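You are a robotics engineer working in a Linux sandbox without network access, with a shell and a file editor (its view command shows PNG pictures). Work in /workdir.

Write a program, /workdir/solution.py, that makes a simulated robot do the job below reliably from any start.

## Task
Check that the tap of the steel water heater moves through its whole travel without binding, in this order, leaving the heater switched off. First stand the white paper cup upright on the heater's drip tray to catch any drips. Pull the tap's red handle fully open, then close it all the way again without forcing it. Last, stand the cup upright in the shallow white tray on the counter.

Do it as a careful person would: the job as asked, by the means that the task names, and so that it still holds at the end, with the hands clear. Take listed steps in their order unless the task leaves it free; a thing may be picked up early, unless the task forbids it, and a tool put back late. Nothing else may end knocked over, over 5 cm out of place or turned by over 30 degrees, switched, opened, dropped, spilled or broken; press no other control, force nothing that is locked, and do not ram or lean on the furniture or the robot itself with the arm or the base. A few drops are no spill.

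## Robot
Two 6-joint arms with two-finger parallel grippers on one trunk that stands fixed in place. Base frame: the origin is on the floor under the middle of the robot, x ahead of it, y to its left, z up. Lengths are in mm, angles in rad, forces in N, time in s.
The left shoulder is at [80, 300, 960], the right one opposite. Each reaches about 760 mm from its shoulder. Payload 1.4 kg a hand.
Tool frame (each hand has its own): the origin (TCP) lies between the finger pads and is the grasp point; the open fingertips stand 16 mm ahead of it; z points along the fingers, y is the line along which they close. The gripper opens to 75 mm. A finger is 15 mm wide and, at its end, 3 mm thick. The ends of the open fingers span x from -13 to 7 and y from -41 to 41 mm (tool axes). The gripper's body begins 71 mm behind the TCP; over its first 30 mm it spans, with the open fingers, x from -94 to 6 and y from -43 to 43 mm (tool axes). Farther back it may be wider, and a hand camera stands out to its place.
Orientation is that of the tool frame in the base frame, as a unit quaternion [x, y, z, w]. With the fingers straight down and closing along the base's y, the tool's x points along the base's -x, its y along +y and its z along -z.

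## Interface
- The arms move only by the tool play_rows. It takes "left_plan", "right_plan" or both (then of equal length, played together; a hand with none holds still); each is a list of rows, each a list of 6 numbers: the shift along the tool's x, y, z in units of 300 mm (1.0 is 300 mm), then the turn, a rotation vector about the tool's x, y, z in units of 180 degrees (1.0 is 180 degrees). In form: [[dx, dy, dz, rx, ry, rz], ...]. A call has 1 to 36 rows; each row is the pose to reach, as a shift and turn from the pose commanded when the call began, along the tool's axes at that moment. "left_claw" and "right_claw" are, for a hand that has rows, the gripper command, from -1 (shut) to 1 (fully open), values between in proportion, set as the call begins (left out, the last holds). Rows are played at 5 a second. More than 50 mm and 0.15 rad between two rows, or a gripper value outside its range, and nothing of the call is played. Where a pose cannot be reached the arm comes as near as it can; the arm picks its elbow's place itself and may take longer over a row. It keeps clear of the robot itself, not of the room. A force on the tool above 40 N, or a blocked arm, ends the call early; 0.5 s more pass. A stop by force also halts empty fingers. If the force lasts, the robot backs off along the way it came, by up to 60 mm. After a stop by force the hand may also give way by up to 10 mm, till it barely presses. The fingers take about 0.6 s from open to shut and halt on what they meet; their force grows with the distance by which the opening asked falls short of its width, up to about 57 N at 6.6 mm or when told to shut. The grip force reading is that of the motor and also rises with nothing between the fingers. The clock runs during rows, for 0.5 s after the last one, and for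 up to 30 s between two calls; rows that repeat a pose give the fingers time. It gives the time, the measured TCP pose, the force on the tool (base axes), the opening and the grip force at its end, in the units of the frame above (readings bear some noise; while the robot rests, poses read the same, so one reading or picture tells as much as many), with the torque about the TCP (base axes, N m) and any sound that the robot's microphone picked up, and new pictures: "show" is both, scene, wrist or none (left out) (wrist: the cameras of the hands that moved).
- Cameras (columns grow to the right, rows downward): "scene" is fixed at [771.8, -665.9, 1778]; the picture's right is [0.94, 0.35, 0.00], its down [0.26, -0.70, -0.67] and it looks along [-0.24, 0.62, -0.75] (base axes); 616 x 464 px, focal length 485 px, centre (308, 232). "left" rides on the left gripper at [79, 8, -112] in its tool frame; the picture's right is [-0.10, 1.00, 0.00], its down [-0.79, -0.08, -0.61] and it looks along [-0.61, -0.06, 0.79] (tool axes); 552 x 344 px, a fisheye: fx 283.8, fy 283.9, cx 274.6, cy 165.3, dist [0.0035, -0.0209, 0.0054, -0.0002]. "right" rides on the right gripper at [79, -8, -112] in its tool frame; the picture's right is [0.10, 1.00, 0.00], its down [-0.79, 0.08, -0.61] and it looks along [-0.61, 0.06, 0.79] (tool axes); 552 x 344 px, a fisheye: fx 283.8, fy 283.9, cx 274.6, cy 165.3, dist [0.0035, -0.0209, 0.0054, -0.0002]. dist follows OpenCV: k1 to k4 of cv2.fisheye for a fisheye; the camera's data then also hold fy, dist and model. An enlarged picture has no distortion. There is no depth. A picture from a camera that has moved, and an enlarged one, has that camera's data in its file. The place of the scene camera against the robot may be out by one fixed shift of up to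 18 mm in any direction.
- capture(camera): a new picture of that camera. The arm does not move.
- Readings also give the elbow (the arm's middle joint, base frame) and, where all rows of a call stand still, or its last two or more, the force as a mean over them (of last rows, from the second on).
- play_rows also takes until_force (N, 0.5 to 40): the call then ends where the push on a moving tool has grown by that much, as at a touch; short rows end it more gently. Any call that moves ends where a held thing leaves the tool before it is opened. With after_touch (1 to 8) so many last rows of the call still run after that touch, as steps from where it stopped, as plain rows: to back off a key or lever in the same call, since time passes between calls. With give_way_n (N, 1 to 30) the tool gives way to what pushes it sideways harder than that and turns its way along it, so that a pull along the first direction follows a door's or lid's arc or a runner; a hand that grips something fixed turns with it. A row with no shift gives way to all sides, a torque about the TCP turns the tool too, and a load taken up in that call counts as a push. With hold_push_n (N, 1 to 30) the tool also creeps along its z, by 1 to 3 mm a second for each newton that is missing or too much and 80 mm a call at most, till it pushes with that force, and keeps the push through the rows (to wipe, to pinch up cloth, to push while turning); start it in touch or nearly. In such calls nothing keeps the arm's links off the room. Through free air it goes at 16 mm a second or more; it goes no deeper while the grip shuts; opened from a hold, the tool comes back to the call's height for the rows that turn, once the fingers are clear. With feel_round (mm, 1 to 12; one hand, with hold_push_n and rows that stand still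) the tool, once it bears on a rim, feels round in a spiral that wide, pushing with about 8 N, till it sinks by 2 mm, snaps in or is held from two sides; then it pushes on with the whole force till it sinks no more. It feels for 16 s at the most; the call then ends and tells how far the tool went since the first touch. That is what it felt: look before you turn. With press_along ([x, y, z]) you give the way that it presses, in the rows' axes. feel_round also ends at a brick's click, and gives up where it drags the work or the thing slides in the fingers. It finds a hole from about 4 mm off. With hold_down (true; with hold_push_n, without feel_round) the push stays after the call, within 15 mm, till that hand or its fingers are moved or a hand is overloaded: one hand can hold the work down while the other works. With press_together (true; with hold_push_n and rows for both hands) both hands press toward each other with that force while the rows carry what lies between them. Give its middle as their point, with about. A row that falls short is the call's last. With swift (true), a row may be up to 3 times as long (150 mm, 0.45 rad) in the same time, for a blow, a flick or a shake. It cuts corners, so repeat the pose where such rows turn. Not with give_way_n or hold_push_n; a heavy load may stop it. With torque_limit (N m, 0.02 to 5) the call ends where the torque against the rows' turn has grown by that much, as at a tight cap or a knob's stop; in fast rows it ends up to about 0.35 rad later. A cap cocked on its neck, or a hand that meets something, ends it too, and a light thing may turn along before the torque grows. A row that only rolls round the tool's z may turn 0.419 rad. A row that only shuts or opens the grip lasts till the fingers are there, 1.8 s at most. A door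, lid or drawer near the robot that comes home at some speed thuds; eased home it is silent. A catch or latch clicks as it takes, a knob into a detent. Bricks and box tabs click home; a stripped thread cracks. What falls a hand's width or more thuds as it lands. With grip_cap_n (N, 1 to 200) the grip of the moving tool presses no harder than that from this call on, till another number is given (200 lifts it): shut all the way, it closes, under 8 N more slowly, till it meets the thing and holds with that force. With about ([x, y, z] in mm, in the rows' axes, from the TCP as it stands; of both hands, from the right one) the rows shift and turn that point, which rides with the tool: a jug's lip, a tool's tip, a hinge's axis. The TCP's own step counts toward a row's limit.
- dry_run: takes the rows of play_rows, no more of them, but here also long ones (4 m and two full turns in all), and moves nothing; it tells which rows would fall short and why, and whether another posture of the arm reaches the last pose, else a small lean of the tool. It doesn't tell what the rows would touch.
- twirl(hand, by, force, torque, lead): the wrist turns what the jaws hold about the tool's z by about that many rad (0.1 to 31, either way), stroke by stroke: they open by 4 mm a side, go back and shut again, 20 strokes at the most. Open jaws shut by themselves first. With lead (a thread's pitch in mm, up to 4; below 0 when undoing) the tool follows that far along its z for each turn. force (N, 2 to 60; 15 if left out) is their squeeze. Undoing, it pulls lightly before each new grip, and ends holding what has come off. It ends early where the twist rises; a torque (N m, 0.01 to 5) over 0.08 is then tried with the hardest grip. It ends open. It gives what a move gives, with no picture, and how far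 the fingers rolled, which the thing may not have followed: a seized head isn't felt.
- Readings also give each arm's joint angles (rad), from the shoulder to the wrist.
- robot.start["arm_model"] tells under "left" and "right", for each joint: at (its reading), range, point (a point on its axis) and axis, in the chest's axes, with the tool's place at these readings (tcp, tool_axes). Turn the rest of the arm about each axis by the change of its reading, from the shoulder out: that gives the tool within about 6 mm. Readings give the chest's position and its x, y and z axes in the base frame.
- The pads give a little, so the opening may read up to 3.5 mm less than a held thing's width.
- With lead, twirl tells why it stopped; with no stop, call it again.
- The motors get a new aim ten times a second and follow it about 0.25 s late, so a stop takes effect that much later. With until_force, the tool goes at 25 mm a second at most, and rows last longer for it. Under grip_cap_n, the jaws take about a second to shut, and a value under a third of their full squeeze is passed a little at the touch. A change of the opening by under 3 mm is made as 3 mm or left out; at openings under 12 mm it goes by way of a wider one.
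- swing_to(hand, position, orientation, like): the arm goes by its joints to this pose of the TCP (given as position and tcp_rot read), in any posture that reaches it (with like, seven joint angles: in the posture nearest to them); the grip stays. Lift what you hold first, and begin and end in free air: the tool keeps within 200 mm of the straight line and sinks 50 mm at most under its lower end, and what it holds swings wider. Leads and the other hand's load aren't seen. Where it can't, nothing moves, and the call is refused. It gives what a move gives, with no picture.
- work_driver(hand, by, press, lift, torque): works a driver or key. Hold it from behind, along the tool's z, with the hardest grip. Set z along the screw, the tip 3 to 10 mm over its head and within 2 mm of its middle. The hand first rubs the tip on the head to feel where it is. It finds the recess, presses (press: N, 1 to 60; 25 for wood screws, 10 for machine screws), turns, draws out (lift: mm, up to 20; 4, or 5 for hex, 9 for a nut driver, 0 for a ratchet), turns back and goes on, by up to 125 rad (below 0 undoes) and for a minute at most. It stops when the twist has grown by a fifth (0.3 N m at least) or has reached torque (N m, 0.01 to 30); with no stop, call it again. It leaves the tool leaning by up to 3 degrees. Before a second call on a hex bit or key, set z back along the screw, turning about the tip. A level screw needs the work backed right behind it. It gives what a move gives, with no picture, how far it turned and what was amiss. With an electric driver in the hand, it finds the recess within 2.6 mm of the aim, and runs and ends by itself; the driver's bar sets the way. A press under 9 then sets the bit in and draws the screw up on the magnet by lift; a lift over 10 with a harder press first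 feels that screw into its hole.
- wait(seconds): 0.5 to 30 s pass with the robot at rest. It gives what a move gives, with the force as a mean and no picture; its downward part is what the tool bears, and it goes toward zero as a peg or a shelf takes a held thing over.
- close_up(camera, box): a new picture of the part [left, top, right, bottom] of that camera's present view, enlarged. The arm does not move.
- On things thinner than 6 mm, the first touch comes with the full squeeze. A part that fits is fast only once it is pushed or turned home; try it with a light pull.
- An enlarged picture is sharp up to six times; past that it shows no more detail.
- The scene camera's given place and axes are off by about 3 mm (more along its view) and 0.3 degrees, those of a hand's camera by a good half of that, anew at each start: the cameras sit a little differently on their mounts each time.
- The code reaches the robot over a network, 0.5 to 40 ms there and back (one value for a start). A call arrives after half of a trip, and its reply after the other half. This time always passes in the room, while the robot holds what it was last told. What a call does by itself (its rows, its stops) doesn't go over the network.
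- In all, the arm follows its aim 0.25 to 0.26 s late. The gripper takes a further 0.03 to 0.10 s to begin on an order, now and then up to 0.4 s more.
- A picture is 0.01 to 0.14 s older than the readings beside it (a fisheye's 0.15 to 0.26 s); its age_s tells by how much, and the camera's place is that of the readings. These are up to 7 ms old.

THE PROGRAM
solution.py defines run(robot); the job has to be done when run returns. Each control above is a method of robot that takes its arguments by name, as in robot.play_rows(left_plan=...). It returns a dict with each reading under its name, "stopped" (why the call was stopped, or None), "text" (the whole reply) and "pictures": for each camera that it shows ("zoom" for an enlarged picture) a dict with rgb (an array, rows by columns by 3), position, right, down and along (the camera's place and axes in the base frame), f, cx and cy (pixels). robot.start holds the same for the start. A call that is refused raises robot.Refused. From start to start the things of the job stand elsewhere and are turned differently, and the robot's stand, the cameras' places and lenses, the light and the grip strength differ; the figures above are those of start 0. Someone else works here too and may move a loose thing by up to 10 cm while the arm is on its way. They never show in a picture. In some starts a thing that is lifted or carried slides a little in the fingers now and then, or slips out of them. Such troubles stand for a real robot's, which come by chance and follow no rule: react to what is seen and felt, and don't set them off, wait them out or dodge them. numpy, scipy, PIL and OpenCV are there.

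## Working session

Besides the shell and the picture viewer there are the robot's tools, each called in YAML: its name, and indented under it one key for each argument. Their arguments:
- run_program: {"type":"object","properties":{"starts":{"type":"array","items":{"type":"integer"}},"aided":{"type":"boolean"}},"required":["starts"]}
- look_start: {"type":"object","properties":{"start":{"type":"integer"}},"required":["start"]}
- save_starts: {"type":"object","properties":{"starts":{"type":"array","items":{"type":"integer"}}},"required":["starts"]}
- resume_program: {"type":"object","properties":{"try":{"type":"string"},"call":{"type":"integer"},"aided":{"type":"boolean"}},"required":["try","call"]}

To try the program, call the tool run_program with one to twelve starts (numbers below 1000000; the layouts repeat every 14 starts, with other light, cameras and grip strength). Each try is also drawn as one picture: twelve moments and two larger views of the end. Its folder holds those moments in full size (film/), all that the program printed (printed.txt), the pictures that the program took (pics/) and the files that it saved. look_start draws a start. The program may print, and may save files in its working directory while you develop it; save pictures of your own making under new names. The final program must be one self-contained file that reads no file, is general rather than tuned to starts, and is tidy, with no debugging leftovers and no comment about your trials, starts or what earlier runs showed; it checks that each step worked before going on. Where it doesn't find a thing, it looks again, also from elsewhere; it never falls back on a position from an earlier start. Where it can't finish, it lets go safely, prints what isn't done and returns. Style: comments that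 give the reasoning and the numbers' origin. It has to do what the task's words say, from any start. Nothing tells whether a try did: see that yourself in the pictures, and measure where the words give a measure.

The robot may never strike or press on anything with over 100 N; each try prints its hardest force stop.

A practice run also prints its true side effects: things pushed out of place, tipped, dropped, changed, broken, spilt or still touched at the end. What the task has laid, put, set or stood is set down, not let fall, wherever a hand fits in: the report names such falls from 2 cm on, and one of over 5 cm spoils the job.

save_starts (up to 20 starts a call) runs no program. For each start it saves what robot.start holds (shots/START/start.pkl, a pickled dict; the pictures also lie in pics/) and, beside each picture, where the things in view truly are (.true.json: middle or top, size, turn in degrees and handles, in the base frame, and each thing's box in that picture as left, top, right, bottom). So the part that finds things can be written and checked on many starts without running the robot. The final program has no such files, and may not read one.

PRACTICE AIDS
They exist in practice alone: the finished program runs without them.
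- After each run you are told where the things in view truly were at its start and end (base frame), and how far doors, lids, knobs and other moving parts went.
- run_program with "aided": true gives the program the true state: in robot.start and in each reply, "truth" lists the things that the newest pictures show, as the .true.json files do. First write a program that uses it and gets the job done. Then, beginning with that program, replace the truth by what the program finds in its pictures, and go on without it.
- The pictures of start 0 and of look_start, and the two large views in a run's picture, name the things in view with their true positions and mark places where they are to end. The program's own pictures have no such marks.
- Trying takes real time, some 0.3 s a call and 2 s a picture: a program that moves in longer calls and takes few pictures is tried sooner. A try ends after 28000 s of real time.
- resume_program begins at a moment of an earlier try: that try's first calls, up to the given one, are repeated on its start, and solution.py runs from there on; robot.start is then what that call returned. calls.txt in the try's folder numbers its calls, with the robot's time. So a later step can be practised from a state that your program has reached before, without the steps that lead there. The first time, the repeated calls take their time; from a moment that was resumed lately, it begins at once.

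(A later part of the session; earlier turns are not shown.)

run_program:
  starts: [0,4,8]
  aided: true

```text
start 0: the program crashed; ended at 30 s after 23 calls; force stops 0; side effects: tasting cup is still touched; picture: runs/007_start0/film.png
truly, at the start (base frame, mm): paper cup middle [511.0, 311.0, 913.0], turned 160.0 degrees; hot water drip tray top [660.0, 20.0, 884.0], turned -90.0 degrees; hot water tap middle [700.0, 20.0, 1182.0], turned to 0.0 degrees (shut 0.0, open 60.0); tasting tray top [603.0, -277.0, 864.0], turned 30.0 degrees; tasting tray middle [603.0, -277.0, 875.0], turned 30.0 degrees
truly, at the end (base frame, mm): paper cup middle [502.0, 308.0, 922.0], turned 157.0 degrees; hot water drip tray top [660.0, 20.0, 884.0], turned -90.0 degrees; hot water tap middle [700.0, 20.0, 1182.0], turned to 0.0 degrees (shut 0.0, open 60.0); tasting tray top [603.0, -277.0, 864.0], turned 30.0 degrees; tasting tray middle [603.0, -277.0, 875.0], turned 30.0 degrees; soy sauce pump plunger middle [696.0, 540.0, 1064.0], slid to -0.0 (shut 0.0, open 13.0)
truly, parts that move: hot water tap turns from 0 (shut) to 60 (open) degrees: 0 at the start, 0 to 0 on the way, 0 at the end; soy sauce pump plunger slides from 0 (shut) to 13 (open) mm: -0 at the start, -0 to -0 on the way, -0 at the end; instant water heater power switch turns from 0 (shut) to 90 (open) degrees: 0 at the start, 0 to 0 on the way, 0 at the end
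Traceback (most recent call last):
  File "solution.py", line 901, in run
    r=_R(robot);_log(_truth(robot.start),[t['pivot'] for t in robot.start.get('truth',[]) if t['name']=='hot water tap']);_run(r)
                                                                                                                          ~~~~^^^
  File "solution.py", line 847, in run
    Job(robot).run()
    ~~~~~~~~~~~~~~^^
  File "solution.py", line 825, in run
    self.carry(arm, grip, goal, DRIP_TOP + 18)
    ~~~~~~~~~~^^^^^^^^^^^^^^^^^^^^^^^^^^^^^^^^
  File "solution.py", line 756, in carry
    ahead = unit(hand[:3, 2] * [1, 1, 0])
                 ~~~~^^^^^^^
TypeError: 'NoneType' object is not subscriptable

start 4: the program crashed; ended at 39 s after 29 calls; force stops 0; side effects: tasting cup is still touched; picture: runs/007_start4/film.png
truly, at the start (base frame, mm): paper cup middle [794.0, 363.0, 913.0], turned -97.0 degrees; hot water drip tray top [660.0, 20.0, 884.0], turned -90.0 degrees; hot water tap middle [700.0, 20.0, 1182.0], turned to 0.0 degrees (shut 0.0, open 60.0); tasting tray top [768.0, -323.0, 864.0], turned -16.0 degrees; tasting tray middle [768.0, -323.0, 875.0], turned -16.0 degrees; soy sauce pump plunger middle [696.0, 540.0, 1064.0], slid to -0.0 (shut 0.0, open 13.0); sauce cupboard door middle [479.0, -251.0, 471.0], turned to 0.0 degrees (shut 0.0, open 105.0); sauce dish middle [590.0, 700.0, 874.0], turned 180.0 degrees; tasting bowl middle [628.0, 397.0, 515.0], turned -87.0 degrees
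truly, at the end (base frame, mm): paper cup middle [787.0, 360.0, 914.0], turned -94.0 degrees; hot water drip tray top [660.0, 20.0, 884.0], turned -90.0 degrees; hot water tap middle [700.0, 20.0, 1182.0], turned to 0.0 degrees (shut 0.0, open 60.0); tasting tray top [768.0, -323.0, 864.0], turned -16.0 degrees; soy sauce pump plunger middle [696.0, 540.0, 1064.0], slid to -0.0 (shut 0.0, open 13.0); soup spoon middle [1031.0, 402.0, 866.0], turned -160.0 degrees; chopstick rest middle [890.0, 600.0, 868.0], turned -90.0 degrees; dial middle [1086.0, 270.0, 908.0], turned to 0.0 degrees (shut 0.0, open 355.0); kitchen timer middle [1086.0, 270.0, 877.0], turned -90.0 degrees; tasting tray middle [768.0, -323.0, 875.0], turned -16.0 degrees; lid middle [1123.0, 480.0, 954.0], turned -90.0 degrees; spice jar middle [1123.0, 480.0, 910.0], turned -90.0 degrees; sauce dish middle [710.0, 700.0, 874.0], turned 180.0 degrees; wrapped chopsticks middle [920.0, 680.0, 862.0], turned -175.0 degrees; hot sauce bottle middle [1106.0, 560.0, 951.0], turned -90.0 degrees; lid middle [1106.0, 560.0, 1037.0], turned -90.0 degrees
truly, parts that move: hot water tap turns from 0 (shut) to 60 (open) degrees: 0 at the start, 0 to 0 on the way, 0 at the end; soy sauce pump plunger slides from 0 (shut) to 13 (open) mm: -0 at the start, -0 to -0 on the way, -0 at the end; sauce cupboard door turns from 0 (shut) to 105 (open) degrees: 0 at the start, 0 to 0 on the way, 0 at the end; instant water heater power switch turns from 0 (shut) to 90 (open) degrees: 0 at the start, 0 to 0 on the way, 0 at the end; dial turns from 0 (shut) to 355 (open) degrees: 0 at the start, 0 to 0 on the way, 0 at the end
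Traceback (most recent call last):
  File "solution.py", line 901, in run
    r=_R(robot);_log(_truth(robot.start),[t['pivot'] for t in robot.start.get('truth',[]) if t['name']=='hot water tap']);_run(r)
                                                                                                                          ~~~~^^^
  File "solution.py", line 847, in run
    Job(robot).run()
    ~~~~~~~~~~~~~~^^
  File "solution.py", line 825, in run
    self.carry(arm, grip, goal, DRIP_TOP + 18)
    ~~~~~~~~~~^^^^^^^^^^^^^^^^^^^^^^^^^^^^^^^^
  File "solution.py", line 762, in carry
    arm.nudge(best_hand(arm, over, grip)[1] if i < 2 else shifted(hand, place_of(over) - place_of(goal)), 80)
    ~~~~~~~~~^^^^^^^^^^^^^^^^^^^^^^^^^^^^^^^^^^^^^^^^^^^^^^^^^^^^^^^^^^^^^^^^^^^^^^^^^^^^^^^^^^^^^^^^^^^^^^^^
  File "solution.py", line 473, in nudge
    wanted = self.reading_for(hand)
  File "solution.py", line 412, in reading_for
    return inverse(self.frame) @ hand @ inverse(self.bend)
           ~~~~~~~~~~~~~~~~~~~~^~~~~~
ValueError: matmul: Input operand 1 does not have enough dimensions (has 0, gufunc core with signature (n?,k),(k,m?)->(n?,m?) requires 1)

start 8: the program crashed; ended at 30 s after 23 calls; force stops 0; side effects: tasting cup is still touched; picture: runs/007_start8/film.png
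truly, at the start (base frame, mm): paper cup middle [778.0, 360.0, 913.0], turned -147.0 degrees; hot water drip tray top [710.0, 120.0, 884.0], turned -90.0 degrees; hot water tap middle [750.0, 120.0, 1182.0], turned to 0.0 degrees (shut 0.0, open 60.0); tasting tray top [642.0, -258.0, 864.0], turned 167.0 degrees; tasting tray middle [642.0, -258.0, 875.0], turned 167.0 degrees; noodle boiler power switch middle [537.0, -635.0, 920.0], turned to 0.0 degrees (shut 0.0, open 90.0)
truly, at the end (base frame, mm): paper cup middle [768.0, 352.0, 914.0], turned -149.0 degrees; hot water drip tray top [710.0, 120.0, 884.0], turned -90.0 degrees; hot water tap middle [750.0, 120.0, 1182.0], turned to 0.0 degrees (shut 0.0, open 60.0); tasting tray top [642.0, -258.0, 864.0], turned 167.0 degrees; tasting tray middle [642.0, -258.0, 875.0], turned 167.0 degrees; soy sauce pump plunger middle [746.0, 640.0, 1064.0], slid to -0.0 (shut 0.0, open 13.0); soup spoon middle [1067.0, 502.0, 866.0], turned -160.0 degrees; noodle boiler power switch middle [537.0, -635.0, 920.0], turned to 0.0 degrees (shut 0.0, open 90.0); instant water heater power switch middle [797.0, 35.0, 1210.0], turned to 0.0 degrees (shut 0.0, open 90.0); chopstick rest middle [940.0, 700.0, 868.0], turned -90.0 degrees
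truly, parts that move: hot water tap turns from 0 (shut) to 60 (open) degrees: 0 at the start, 0 to 0 on the way, 0 at the end; noodle boiler power switch turns from 0 (shut) to 90 (open) degrees: 0 at the start, 0 to 0 on the way, 0 at the end; instant water heater power switch turns from 0 (shut) to 90 (open) degrees: 0 at the start, 0 to 0 on the way, 0 at the end; soy sauce pump plunger slides from 0 (shut) to 13 (open) mm: -0 at the start, -0 to -0 on the way, -0 at the end; dial turns from 0 (shut) to 355 (open) degrees: 0 at the start, 0 to 0 on the way, 0 at the end
Traceback (most recent call last):
  File "solution.py", line 901, in run
    r=_R(robot);_log(_truth(robot.start),[t['pivot'] for t in robot.start.get('truth',[]) if t['name']=='hot water tap']);_run(r)
                                                                                                                          ~~~~^^^
  File "solution.py", line 847, in run
    Job(robot).run()
    ~~~~~~~~~~~~~~^^
  File "solution.py", line 825, in run
    self.carry(arm, grip, goal, DRIP_TOP + 18)
    ~~~~~~~~~~^^^^^^^^^^^^^^^^^^^^^^^^^^^^^^^^
  File "solution.py", line 762, in carry
    arm.nudge(best_hand(arm, over, grip)[1] if i < 2 else shifted(hand, place_of(over) - place_of(goal)), 80)
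    ~~~~~~~~~^^^^^^^^^^^^^^^^^^^^^^^^^^^^^^^^^^^^^^^^^^^^^^^^^^^^^^^^^^^^^^^^^^^^^^^^^^^^^^^^^^^^^^^^^^^^^^^^
  File "solution.py", line 473, in nudge
    wanted = self.reading_for(hand)
  File "solution.py", line 412, in reading_for
    return inverse(self.frame) @ hand @ inverse(self.bend)
           ~~~~~~~~~~~~~~~~~~~~^~~~~~
ValueError: matmul: Input operand 1 does not have enough dimensions (has 0, gufunc core with signature (n?,k),(k,m?)->(n?,m?) requires 1)
```

```bash
cd /workdir && ls && wc -l src/*.py dev/*.py && cat build.sh
```

```text
build.sh
dev
pics
runs
shots
solution.py
src
start0
   56 src/10_geom.py
  143 src/20_models.py
  130 src/30_vision.py
  184 src/40_arm.py
   72 src/50_plan.py
  262 src/60_job.py
   28 dev/ba.py
   45 dev/ba2.py
   20 dev/e1.py
   57 dev/e2.py
   24 dev/e3.py
   26 dev/e4.py
   60 dev/lib0.py
   20 dev/m1.py
    6 dev/meas.py
   12 dev/mont.py
   15 dev/t1.py
   26 dev/t2.py
   24 dev/t3.py
   54 dev/trace.py
   14 dev/v.py
 1278 total
#!/bin/sh
cd /workdir; cat src/*.py > solution.py; [ "$1" = dev ] && cat dev/trace.py $2 >> solution.py; python3 -m py_compile solution.py; rm -rf __pycache__; wc -l solution.py
```

```bash
cd /workdir && cat src/10_geom.py src/20_models.py
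```

```text
from collections import namedtuple

import cv2
import numpy as np
from scipy.spatial.transform import Rotation

# ----------------------------------------------------------------------------
# Poses: 4 x 4 matrices in mm, alone or stacked along leading axes
# ----------------------------------------------------------------------------

X, Y, Z = np.eye(3)
DEG = np.pi / 180


def unit(v):
    return v / (np.linalg.norm(v, axis=-1, keepdims=True) + 1e-12)


def pose(place=(0, 0, 0), turn=(0, 0, 0)):
    """The pose at a place, turned by a rotation vector."""
    place, turn = np.broadcast_arrays(np.asarray(place, float), np.asarray(turn, float))
    out = np.tile(np.eye(4), place.shape[:-1] + (1, 1))
    axes = Rotation.from_rotvec(np.array(turn).reshape(-1, 3)).as_matrix()
    out[..., :3, :3] = axes.reshape(place.shape + (3,))
    out[..., :3, 3] = place
    return out


def inverse(T):
    return np.linalg.inv(T)


def place_of(T):
    return T[..., :3, 3]


def turn_of(T):
    return Rotation.from_matrix(T[..., :3, :3]).as_rotvec()


def apply(T, points):
    """Points (..., n, 3) given in the frame T, in the frame that T is given in."""
    return np.asarray(points, float) @ np.swapaxes(T[..., :3, :3], -1, -2) + T[..., None, :3, 3]


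def shifted(T, by):
    return pose(by) @ T


def grid(*axes):
    """Every combination of the values on the axes, one to a row."""
    return np.stack(np.meshgrid(*axes, indexing="ij"), -1).reshape(-1, len(axes)).astype(float)


def ring(angles):
    return np.stack([np.cos(angles), np.sin(angles), np.zeros_like(angles)], -1)


# ----------------------------------------------------------------------------
# The things, as the edges that they show to an eye
#
# The bench frame has its origin on the counter under the tap's pivot, x into
# the heater, y to the left and z up.  All sizes are the things' own, in mm.
# ----------------------------------------------------------------------------

COUNTER_HEIGHT = 860.0                  # over the floor; the fit corrects it
HEATER_FRONT, HEATER_BACK, HEATER_HALF, HEATER_TOP = 60.0, 360.0, 125.0, 480.0
LABEL = (-100.0, 100.0, 415.0, 465.0)   # y and z range on the heater's front
SWITCH_PLATE = (-126.0, -44.0, 309.0, 391.0)
DRIP_FRAME = (-130.0, 60.0, -119.0, 119.0)  # x and y range of the black frame
DRIP_GRID = (-123.0, 52.0, -110.0, 110.0)   # the same of the steel grid on it
DRIP_FRAME_FOOT, DRIP_FRAME_TOP, DRIP_TOP = 6.0, 21.0, 24.0
SPOUT = np.array([-40.0, 0.0, 180.0])   # its mouth, over the drip tray's middle
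PIVOT = np.array([0.0, 0.0, 262.0])
HANDLE = (34.0, 8.6, 92.0, 11.5)        # height over the pivot and radius, both ends
CUP_HEIGHT, CUP_RIM, CUP_FOOT = 105.0, 46.2, 34.7
TRAY_HALF, TRAY_RIM, TRAY_FLOOR = (148.0, 108.0), 30.0, 4.0

# How the inner side of an edge differs from the outer one.
ANY, DARK, RED = range(3)

Edges = namedtuple("Edges", "points tangents shown kind")


def edges(eye, points, tangents, outward, shown=True, kind=ANY):
    """Edge points whose tangents all keep the outside on one side in the picture."""
    side = np.sign((np.cross(tangents, points - eye[..., None, :]) * outward).sum(-1))
    return Edges(np.broadcast_to(points, side.shape + (3,)), tangents * side[..., None],
                 np.broadcast_to(shown, side.shape), np.full(side.shape[-1], kind))


def joined(*parts):
    points, tangents, shown, kind = zip(*parts)
    return Edges(np.concatenate(points, -2), np.concatenate(tangents, -2),
                 np.concatenate(shown, -1), np.concatenate(kind))


def spaced(count, margin=0.06):
    """Fractions along an edge that leave out its rounded ends."""
    return np.linspace(margin, 1 - margin, count)[:, None]


def line_edges(eye, a, b, outward, count, shown=True, kind=ANY):
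    a, b = np.array(a, float), np.array(b, float)
    return edges(eye, a + (b - a) * spaced(count), unit(b - a), outward, shown, kind)


def rectangle(u0, u1, v0, v1):
    """The four sides of a rectangle: both ends and the outward direction."""
    return [((u0, v0), (u0, v1), (-1, 0)), ((u1, v0), (u1, v1), (1, 0)),
            ((u0, v0), (u1, v0), (0, -1)), ((u0, v1), (u1, v1), (0, 1))]


def sign_edges(eye, span, count, kind):
    """A rectangle on the heater's front; seen more than 84 degrees askew it is lost."""
    shown = unit(eye - [HEATER_FRONT, 0, span[2]])[..., :1] < -0.1
    return joined(*(line_edges(eye, (HEATER_FRONT, *a), (HEATER_FRONT, *b), (0, *out),
                               count, shown, kind) for a, b, out in rectangle(*span)))


def cone_edges(eye, z0, r0, z1, r1, count, kind, hollow):
    """The outline of a cone's frustum round z; a hollow one also shows its whole mouth."""
    slope = (r1 - r0) / (z1 - z0)
    bearing = np.arctan2(eye[..., 1:2], eye[..., :1])
    # The wall faces the eye within this angle of the eye's bearing.
    facing = np.arccos(np.clip((r0 + slope * (eye[..., 2:] - z0))
                               / np.hypot(eye[..., :1], eye[..., 1:2]), -1, 1))
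    around = np.linspace(-np.pi, np.pi, 4 * count, endpoint=False)
    out, along = ring(bearing + around), ring(bearing + around + np.pi / 2)
    wall_seen = np.abs(around) < facing
    top_seen, foot_seen = eye[..., 2:] > z1, eye[..., 2:] < z0
    meet = np.logical_or if hollow else np.logical_xor
    parts = [edges(eye, out * r0 + Z * z0, along, out + Z * np.where(foot_seen, 0, -1e3)[..., None],
                   meet(wall_seen, foot_seen), kind),
             edges(eye, out * r1 + Z * z1, along, out + Z * np.where(top_seen, 0, 1e3)[..., None],
                   meet(wall_seen, top_seen), kind)]
    for sign in (-1, 1):
        out = ring(bearing + sign * facing)
        rise = out * (r1 - r0) + Z * (z1 - z0)
        parts.append(edges(eye, out * r0 + Z * z0 + rise * spaced(2 * count), unit(rise), out,
                           np.sin(facing) > 0.1, kind))
    return joined(*parts)


def cup_model(eye, count):
    """The cup, with the origin in the middle of its mouth and z out of it."""
    return cone_edges(eye, -CUP_HEIGHT, CUP_FOOT, 0, CUP_RIM, count, ANY, hollow=True)


def handle_model(eye, count):
    """The red handle, with the origin in its pivot and z along it."""
    return cone_edges(eye, *HANDLE, (count + 1) // 2, RED, hollow=False)


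def clear_of_heater(eye, points):
    """Whether the line of sight passes the plane of the heater's front beside or over it."""
    sight = eye[..., None, :] - points
    hit = points + sight * (HEATER_FRONT - points[..., :1]) / np.maximum(sight[..., :1], 1e-6)
    return ((eye[..., :1] < HEATER_FRONT) | (np.abs(hit[..., 1]) > HEATER_HALF)
            | (hit[..., 2] > HEATER_TOP))


def heater_model(eye, count):
    """The heater's fixed marks in the bench frame: drip tray, red label, switch plate."""
    parts = [sign_edges(eye, LABEL, count, RED), sign_edges(eye, SWITCH_PLATE, count // 2, ANY)]
    for a, b, out in rectangle(*DRIP_FRAME):
        # A side that faces the eye meets the counter; of the others the top edge shows.
        faces = ((eye[..., :2] - a) @ out)[..., None] > 0
        if out != (1, 0):  # the back is mirrored in the steel and has no contrast
            for z, shown in ((DRIP_FRAME_FOOT, faces), (DRIP_FRAME_TOP, ~faces)):
                parts.append(line_edges(eye, (*a, z), (*b, z), (*out, 0), 2 * count, shown, DARK))
    parts += [line_edges(eye, (*a, DRIP_TOP), (*b, DRIP_TOP), -np.array([*out, 0]), count, True, DARK)
              for a, b, out in rectangle(*DRIP_GRID)]
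    whole = joined(*parts)
    return whole._replace(shown=whole.shown & clear_of_heater(eye, whole.points))


def handle_pose(angle):
    """The handle in the bench frame; opening tips it away from the heater."""
    return pose(PIVOT, -Y * np.asarray(angle)[..., None])


def heater_with_handle(angle):
    """The heater's marks together with the handle at a known angle."""
    T = handle_pose(angle)

    def model(eye, count):
        handle = handle_model((eye - PIVOT) @ T[:3, :3], count)
        return joined(heater_model(eye, count), handle._replace(
            points=apply(T, handle.points), tangents=handle.tangents @ T[:3, :3].T))
    return model


def tray_model(eye, count):
    """The white tray, with the origin under its middle."""
    parts = []
    for a, b, out in rectangle(-TRAY_HALF[0], TRAY_HALF[0], -TRAY_HALF[1], TRAY_HALF[1]):
        parts.append(line_edges(eye, (*a, TRAY_RIM - 1), (*b, TRAY_RIM - 1), (*out, 0), 2 * count))
    return joined(*parts)
```

```bash
cd /workdir && cat src/30_vision.py
```

```text
# ----------------------------------------------------------------------------
# Pictures, and fitting a thing's edges to one
# ----------------------------------------------------------------------------

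Fit = namedtuple("Fit", "pose score")


class Picture:
    """A picture with its camera; `frame` takes the camera's given pose to the frame in use."""

    def __init__(self, data, frame=np.eye(4)):
        self.rgb = np.asarray(data["rgb"])
        self.size = np.array(self.rgb.shape[1::-1])
        axes = Rotation.from_matrix(np.column_stack([data["right"], data["down"], data["along"]]))
        self.pose = frame @ pose(data["position"], axes.as_rotvec())
        self.focal = np.array([data["f"], data.get("fy", data["f"])])
        self.centre = np.array([data["cx"], data["cy"]]) - 0.5
        self.fisheye = data["dist"] if data.get("model") == "fisheye" else None
        self.free = np.zeros(self.rgb.shape[:2], np.uint8)
        self.free[3:-3, 3:-3] = 1
        self.gradients = {}

    def project(self, points):
        local = (points - place_of(self.pose)) @ self.pose[:3, :3]
        if self.fisheye is None:
            return self.centre + self.focal * local[..., :2] / np.maximum(local[..., 2:], 1.0)
        off_axis = np.hypot(local[..., :1], local[..., 1:2]) + 1e-9
        angle = np.arctan2(off_axis, local[..., 2:])
        bent = angle * np.polyval([*self.fisheye[::-1], 1], np.minimum(angle, 1.5) ** 2)
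        return self.centre + self.focal * local[..., :2] * bent / off_axis

    def hide(self, corners, margin=3):
        """Leave out what lies behind the convex body with these corners."""
        hull = cv2.convexHull(np.clip(self.project(corners), -9e3, 9e3).astype(np.int32))
        cv2.fillConvexPoly(self.free, hull, 0)
        cv2.polylines(self.free, [hull], True, 0, 2 * margin + 1)

    def channels(self):
        """Log brightness, redness and yellowness: their steps don't depend on the exposure."""
        red, green, blue = np.moveaxis(np.log(self.rgb.astype(np.float32) + 20), -1, 0)
        return np.dstack([(red + 2 * green + blue) / 4, red - green, (red + green) / 2 - blue])

    @staticmethod
    def sample(image, pixels):
        flat = pixels.reshape(-1, pixels.shape[-2], 2).astype(np.float32)
        values = cv2.remap(image, flat, None, cv2.INTER_LINEAR)
        return values.reshape(pixels.shape[:-1] + image.shape[2:])

    def steps(self, pixels, normals, kind, blur):
        """The step across an edge at each pixel, and how surely (0 to 1) it is that edge."""
        if blur not in self.gradients:
            smooth = cv2.GaussianBlur(self.channels(), (0, 0), blur)
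            # Scaled so that a sharp step gives about its own height.
            self.gradients[blur] = [cv2.Sobel(smooth, -1, *order, scale=0.31 * np.hypot(blur, 0.8))
                                    for order in ((1, 0), (0, 1))]
        du, dv = (self.sample(g, pixels) for g in self.gradients[blur])
        across = du * normals[..., :1] + dv * normals[..., 1:]
        along = du * normals[..., 1:] - dv * normals[..., :1]
        step = np.choose(kind, [np.linalg.norm(across, axis=-1), across[..., 0], -across[..., 1]])
        stray = np.choose(kind, [np.linalg.norm(along, axis=-1), along[..., 0], along[..., 1]])
        step = np.maximum(step, 0)
        # White on grey may differ by only 3 %; black and red stand out far more.
        faint = np.choose(kind, [0.03, 0.15, 0.08])
        return step, step ** 2 / (step ** 2 + 8 * stray ** 2 + faint ** 2)

    def outline(self, model, T, count):
        """A model's edges at pose T with their pixels, outward normals and visibility."""
        eye = apply(inverse(T), place_of(self.pose)[None])[..., 0, :]
        seen = model(eye, count)
        pixels = self.project(apply(T, seen.points))
        along = unit(self.project(apply(T, seen.points + 0.1 * seen.tangents)) - pixels)
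        normals = (along[..., ::-1] * [1, -1]).astype(np.float32)
        return seen, pixels, normals, seen.shown & (self.sample(self.free, pixels) > 0)

    def score(self, model, T, count, blur, needed):
        """The share of the visible edges that is there; `needed` of all count as visible."""
        seen, pixels, normals, visible = self.outline(model, T, count)
        sure = self.steps(pixels, normals, seen.kind, blur)[1]
        return (sure * visible).sum(-1) / np.maximum(visible.sum(-1), needed * seen.shown.sum(-1))

    def nearest_edges(self, pixels, normals, kind, reach):
        """How far along its normal each point finds its edge, and how surely."""
        blur = 1.0 if reach < 10 else 2.0
        offsets = np.arange(-reach - blur, reach + blur + 0.1, blur)
        tries = pixels[:, None] + normals[:, None] * offsets[:, None]
        step, sure = self.steps(tries, normals[:, None], kind[:, None], blur)
        before, here, after = step[:, :-2], step[:, 1:-1], step[:, 2:]
        sure = sure[:, 1:-1] * (here >= before) * (here > after)
        best = (np.arange(len(pixels)),
                np.argmax(sure * np.exp(-0.5 * (offsets[1:-1] / reach) ** 2), axis=1))
        peak = 0.5 * (after - before)[best] / np.maximum((2 * here - before - after)[best], 1e-6)
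        return offsets[1:-1][best[1]] + blur * np.clip(peak, -1, 1), sure[best]

    def refine(self, model, start, spread, needed):
        """Pull a model onto the edges near it.  `spread` is how far it is expected to
        lie from `start`: three shifts and three turns in the model's own axes."""
        spread = np.asarray(spread, float)
        change = np.zeros(6)  # in units of the spread
        nudges = np.vstack([np.zeros(6), 1e-3 * np.eye(6)])
        for reach in (20, 14, 10, 7, 5, 3, 2, 2):
            moves = (change + nudges) * spread
            poses = start @ pose(moves[:, :3], moves[:, 3:])
            seen, pixels, normals, visible = self.outline(model, poses[0], 12)
            gap, sure = self.nearest_edges(pixels, normals, seen.kind, reach)
            slopes = ((self.project(apply(poses[1:], seen.points)) - pixels) * normals).sum(-1).T * 1e3
            step = np.zeros(6)
            for _ in range(4):  # reweighting lets stray edges count for little
                weight = visible * sure / (1 + ((gap - slopes @ step) / (0.3 * reach)) ** 2) ** 2
                weighted = slopes.T * weight / reach
                step = np.linalg.solve(weighted @ slopes + np.eye(6), weighted @ gap - change)
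            change += step
        found = visible * sure * np.exp(-0.5 * ((gap - slopes @ step) / 1.5) ** 2)
        move = change * spread
        return Fit(start @ pose(move[:3], move[3:]),
                   found.sum() / max(visible.sum(), needed * seen.shown.sum(), 1))

    def find(self, model, candidates, spread, blur=2.0, needed=0.6, tries=12):
        """The best fit that begins at one of the candidate poses."""
        rough = np.concatenate([self.score(model, candidates[i:i + 2000], 4, blur, needed)
                                for i in range(0, len(candidates), 2000)])
        fits = []
        while len(fits) < tries and rough.max() >= 0:
            start = candidates[np.argmax(rough)]
            fits.append(self.refine(model, start, spread, needed))
            # Candidates within 12 mm and 8 degrees would end in the same fit.
            apart = np.abs(candidates - start)
            rough[(place_of(apart).max(-1) < 12) & (apart[:, :3, :3].max((1, 2)) < 0.14)] = -1
        return max(fits, key=lambda fit: fit.score)
```

```bash
cd /workdir && cat src/40_arm.py src/50_plan.py
```

```text
# ----------------------------------------------------------------------------
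# The arms
# ----------------------------------------------------------------------------

FULL_OPENING = 75.0
ROW_TIME = 0.2
# The hand's unread tilt comes from the wrist's joints, which cross near this tool point.
WRIST = np.array([-44.0, 0.0, -220.0])
HAND_CAMERA = np.array([79.0, 0.0, -112.0])
BODY = grid([7, -94], [-44, 44], [-64, -100])


class Setback(Exception):
    """A step didn't work this time; it may be tried again."""


def finger_corners(side, opening):
    """A finger is a triangular plate: 15 x 3 mm at its end, 100 x 22 mm at its root."""
    return np.vstack([grid([8, -8], [-1, 4], [17]), grid([8, -94], [-1, 23], [-62])]
                     ) * [1, side, 1] + Y * side * opening / 2


def hand_points(opening):
    """Points all over the hand, close enough together that the spout can't pass between."""
    shares = np.linspace(0, 1, 6)[:, None, None]
    fingers = [finger_corners(side, opening) for side in (-1, 1)]
    return np.vstack([*((f[:4] + (f[4:] - f[:4]) * shares).reshape(-1, 3) for f in fingers),
                      grid(np.linspace(7, -94, 6), np.linspace(-44, 44, 6), [-71]),
                      grid([-10, -130], [-35, 35], [-140, -230]),
                      HAND_CAMERA + grid([-15, 15], [-21, 21], [-15, 15])])


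def hand_pose(place, heading, pitch):
    """A hand with level jaws that points along a heading, `pitch` below the horizontal."""
    return (pose(place, Z * np.asarray(heading)[..., None])
            @ pose(turn=Y * (np.pi / 2 + np.asarray(pitch)[..., None])))


def between(a, b, share):
    """The pose a share of the way from a to b."""
    return shifted(a @ pose(turn=turn_of(inverse(a) @ b) * share),
                   (place_of(b) - place_of(a)) * share)


class Arm:
    """One arm.  It keeps three poses apart: `aim` (commanded) and `read` (by the motors),
    both in the base frame, and `hand`, where the cameras say it is in the bench frame."""

    def __init__(self, robot, side):
        self.robot, self.side = robot, side
        self.take(robot.start)
        self.aim = self.home = self.read
        self.frame, self.bend = np.eye(4), np.eye(4)
        model = robot.start["arm_model"][side]
        column, shoulder, _, elbow, wrist, fifth, sixth = np.array(model["point"])
        last_axis = np.array(model["axis"][6])
        crossing = sixth + last_axis * ((fifth - sixth) @ last_axis)
        self.column = np.array([*column[:2], shoulder[2]]) + robot.start["chest position"]
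        self.crossing = np.array(model["tool_axes"]) @ (crossing - model["tcp"])
        self.links = np.linalg.norm([(shoulder - column) * [1, 1, 0], elbow - shoulder,
                                     wrist - elbow, crossing - wrist], axis=1)
        self.crook = model["at"][3] - np.arccos(unit(elbow - shoulder) @ unit(wrist - elbow))
        self.wrist_range = np.diff(model["range"][4:]).ravel() / 2

    def take(self, reply):
        turn = Rotation.from_quat(reply[self.side + "_tcp_rot"]).as_rotvec()
        self.read = pose(reply[self.side + "_position"], turn)
        self.elbow = np.array(reply[self.side + "_elbow"])
        self.force = np.array(reply[self.side + "_ft_force"])
        self.opening = reply[self.side + "_grip_width"]

    @property
    def hand(self):
        return self.frame @ self.read @ self.bend

    @property
    def shoulder(self):
        return apply(self.frame, [self.column])[0]

    def reading_for(self, hand):
        return inverse(self.frame) @ hand @ inverse(self.bend)

    def heading_to(self, place):
        way = place - self.shoulder
        return np.arctan2(way[1], way[0])

    def correct(self, hand, axes=(1, 1, 1)):
        """Take `hand` as the true pose (its place along the given axes only).  The tilt is
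        put down to the wrist and the rest to a shift, which also holds in nearby postures."""
        self.bend = pose(WRIST, turn_of(inverse(self.frame @ self.read) @ hand)) @ pose(-WRIST)
        self.frame = shifted(self.frame, (place_of(hand) - place_of(self.hand)) * axes)

    def posture(self, hands):
        """For hand poses: the reach to spare in mm, and the three wrist angles as shares
        of their range.  All links up to the fifth joint lie in one upright plane."""
        offset, upper, fore, neck = self.links
        tool = self.reading_for(hands)
        x, y, z = np.moveaxis(apply(tool, [self.crossing])[..., 0, :] - self.column, -1, 0)
        axes = pose(turn=-Z * np.arctan2(y, x)[..., None]) @ tool
        slant = np.arctan2(axes[..., 0, 2], axes[..., 2, 2]) % (2 * np.pi)
        out, up = np.hypot(x, y) - offset - neck * np.sin(slant), z - neck * np.cos(slant)
        span = np.hypot(out, up)
        forearm = np.arctan2(out, up) + np.arccos(
            np.clip((fore ** 2 + span ** 2 - upper ** 2) / (2 * fore * span), -1, 1))
        angles = np.stack([slant - forearm - self.crook, np.arcsin(np.clip(axes[..., 1, 2], -1, 1)),
                           np.arctan2(axes[..., 1, 0], axes[..., 1, 1])], -1)
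        return upper + fore - span, np.abs(angles) / self.wrist_range

    def reaches(self, hands, spare=4):
        to_spare, wrist = self.posture(hands)
        return (to_spare > spare) & (wrist.max(-1) < 0.96)

    def play(self, aims, **options):
        for first in range(0, len(aims), 36):
            part = np.array(aims[first:first + 36])
            steps = inverse(self.aim) @ part
            rows = np.hstack([place_of(steps) / 300, turn_of(steps) / np.pi])
            reply = self.robot.play_rows(**{self.side + "_plan": rows.tolist()}, **options)
            self.take(reply)
            cut_short = reply["stopped"] or "out of reach" in reply["text"]
            self.aim = self.read if cut_short else part[-1]
            if reply["stopped"]:
                raise Setback(f"the {self.side} arm was stopped: {reply['stopped']}")

    def steer(self, aims, speed):
        """Move the aim through poses at a speed in mm/s; a radian counts as 300 mm."""
        rows = [self.aim]
        for aim in aims:
            step = inverse(rows[-1]) @ aim
            length = max(np.linalg.norm(place_of(step)), 300 * np.linalg.norm(turn_of(step)))
            count = int(length / (speed * ROW_TIME)) + 1
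            rows += [between(rows[-1], aim, (i + 1) / count) for i in range(count)]
        # Two rows of rest, as pictures are up to 0.26 s older than their readings.
        self.play(rows[1:] + rows[-1:] * 2)

    def go(self, *hands, speed=160):
        """Travel through hand poses; friction leaves the hand about 10 mm off."""
        self.steer([self.reading_for(hand) for hand in hands], speed)

    def nudge(self, hand, speed=30):
        """Move the aim by what separates the hand from a pose, so that its lag drops out."""
        wanted = self.reading_for(hand)
        turned = self.aim @ pose(turn=turn_of(inverse(self.read) @ wanted))
        self.steer([shifted(turned, place_of(wanted) - place_of(self.read))], speed)

    def ease(self, hand):
        """Arrive within about 2 mm.  The lag jumps by up to 15 mm where a joint reverses but
        is steady in slow motion one way, so the way is cut into stages that never turn back."""
        start = self.hand
        length = np.linalg.norm(place_of(hand) - place_of(start))
        for rest in (20, 7, 0):
            if length > rest + 5 or rest == 0:
                self.nudge(between(hand, start, rest / max(length, 1)), 50 if rest == 20 else 25)

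    def set_jaws(self, opening, squeeze=None):
        """Under a cap on the squeeze the jaws take over a second."""
        options = {self.side + "_claw": 2 * opening / FULL_OPENING - 1}
        if squeeze:
            options["grip_cap_n"] = squeeze
        self.play([self.aim] * (8 if squeeze else 3), **options)

    def picture(self, wide=False):
        """What the hand's camera sees past the hand: all of it, or its sharper middle."""
        if wide:
            data = self.robot.capture(camera=self.side)["pictures"][self.side]
        else:
            height, width = self.robot.start["pictures"][self.side]["rgb"].shape[:2]
            box = [(width - height) // 2, 0, (width + height) // 2, height]
            data = self.robot.close_up(camera=self.side, box=box)["pictures"]["zoom"]
        picture = Picture(data, self.hand @ inverse(self.read))
        for corners in (finger_corners(-1, self.opening), finger_corners(1, self.opening), BODY):
            picture.hide(apply(self.hand, corners))
        return picture

    def hide_in(self, picture):
        """Leave this arm out of another camera's picture; its links are about 70 mm thick."""
        joints = [self.shoulder, apply(self.frame, [self.elbow])[0],
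                  *apply(self.hand, [WRIST - 30 * X, [WRIST[0], 0, -100]])]
        for link in zip(joints, joints[1:]):
            picture.hide(np.vstack([end + grid(*[[-30, 30]] * 3) for end in link]))
        for side in (-1, 1):
            picture.hide(apply(self.hand, finger_corners(side, self.opening)))


# ----------------------------------------------------------------------------
# Choosing hand poses
# ----------------------------------------------------------------------------

CUP_OPENING, TAP_OPENING = 34.0, 50.0
TAP_TRAVEL = 60 * DEG
TAP_RADIUS = 76.0  # the handle is held near its end, where it takes the least force

# What the hand has to keep off, as lower and upper corners of boxes.
FIXTURES = np.array([
    [(-260, -2000, -500), (600, 2000, 0)],                                         # counter
    [(DRIP_FRAME[0], DRIP_FRAME[2], 0), (DRIP_FRAME[1], DRIP_FRAME[3], DRIP_TOP)],  # drip tray
    [(HEATER_FRONT, -HEATER_HALF, 0), (HEATER_BACK, HEATER_HALF, HEATER_TOP)],      # heater
    [SPOUT - (12, 11, 0), (HEATER_FRONT, 11, PIVOT[2] - 10)],                       # spout
    [(30, -105, 330), (HEATER_FRONT, -65, 370)],                                    # power knob
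])


def clearance(hands, opening):
    """How near the hand comes to the fixtures, in mm."""
    points = apply(hands, hand_points(opening))[..., None, :]
    outside = np.maximum(np.maximum(FIXTURES[:, 0] - points, points - FIXTURES[:, 1]), 0)
    return np.linalg.norm(outside, axis=-1).min((-1, -2))


def strain(arm, hands, opening):
    """How awkward hand poses are: 0 for a straight wrist with 25 mm of room all round."""
    room = clearance(hands, opening)
    cost = 10 * arm.posture(hands)[1][..., 1] ** 2 + (np.maximum(25 - room, 0) / 8) ** 2
    return np.where(arm.reaches(hands) & (room > 4), cost, np.inf)


def rim_grip(side, pitch):
    """The hand in the cup's frame.  The cup is wider than the jaws and too far off for a
    hand that points down, so the hand comes at a slant and pinches the wall at the cup's
    left (side 1) or right (-1), leaning with the wall.  The pads bridge a chord of the wall,
    so their middle lies 4 mm inside it; the inner finger has to clear the rim 36 mm back."""
    lean = np.arctan2(CUP_RIM - CUP_FOOT, CUP_HEIGHT)
    depth = min(7.0, 36 * np.tan(pitch) - 11)
    return pose((3, side * (CUP_RIM - 4), -depth), -X * side * lean) @ hand_pose((0, 0, 0), 0, pitch)


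def off_rim(hands, cup):
    """Where the way onto the rim begins: the fingertips are then 15 mm clear of it."""
    return shifted(hands, 27 * cup[:3, 2] - 20 * hands[..., :3, 2])


def best_hand(arm, cup, grip):
    """Of all the ways round the cup's axis to have this grip, the easiest: (strain, hand)."""
    hands = cup @ pose(turn=Z * np.arange(0, 360, 4)[:, None] * DEG) @ grip
    hands = hands[arm.reaches(hands) & arm.reaches(shifted(hands, 12 * Z), 0)]
    if not len(hands):
        return np.inf, None
    cost = np.maximum(strain(arm, hands, CUP_OPENING), strain(arm, off_rim(hands, cup), CUP_OPENING))
    return cost.min(), hands[np.argmin(cost)]


def tap_hand(arm, angle):
    """The hand on the handle.  Its jaws close along the tap's axis as nearly as the arm's
    reach allows, so that the handle can swivel between the pads."""
    handle = handle_pose(angle)
    ways = grid(np.arange(-30, 31, 2), np.arange(-24, 1, 2)) * DEG
    hands = hand_pose(apply(handle, [Z * TAP_RADIUS]), *ways.T)
    hands[:, :3, 1] = unit(np.cross(handle[:3, 2], hands[:, :3, 2]))
    hands[:, :3, 0] = np.cross(hands[:, :3, 1], hands[:, :3, 2])
    cost = (((ways - [0, -angle / 3]) / (10 * DEG)) ** 2).sum(1)
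    cost += (np.maximum(20 - clearance(hands, TAP_OPENING), 0) / 5) ** 2
    # Pushing the tap shut needs some reach beyond the handle.
    cost += (np.maximum(20 - arm.posture(hands)[0], 0) / 5) ** 2
    return hands[np.argmin(cost)]
```

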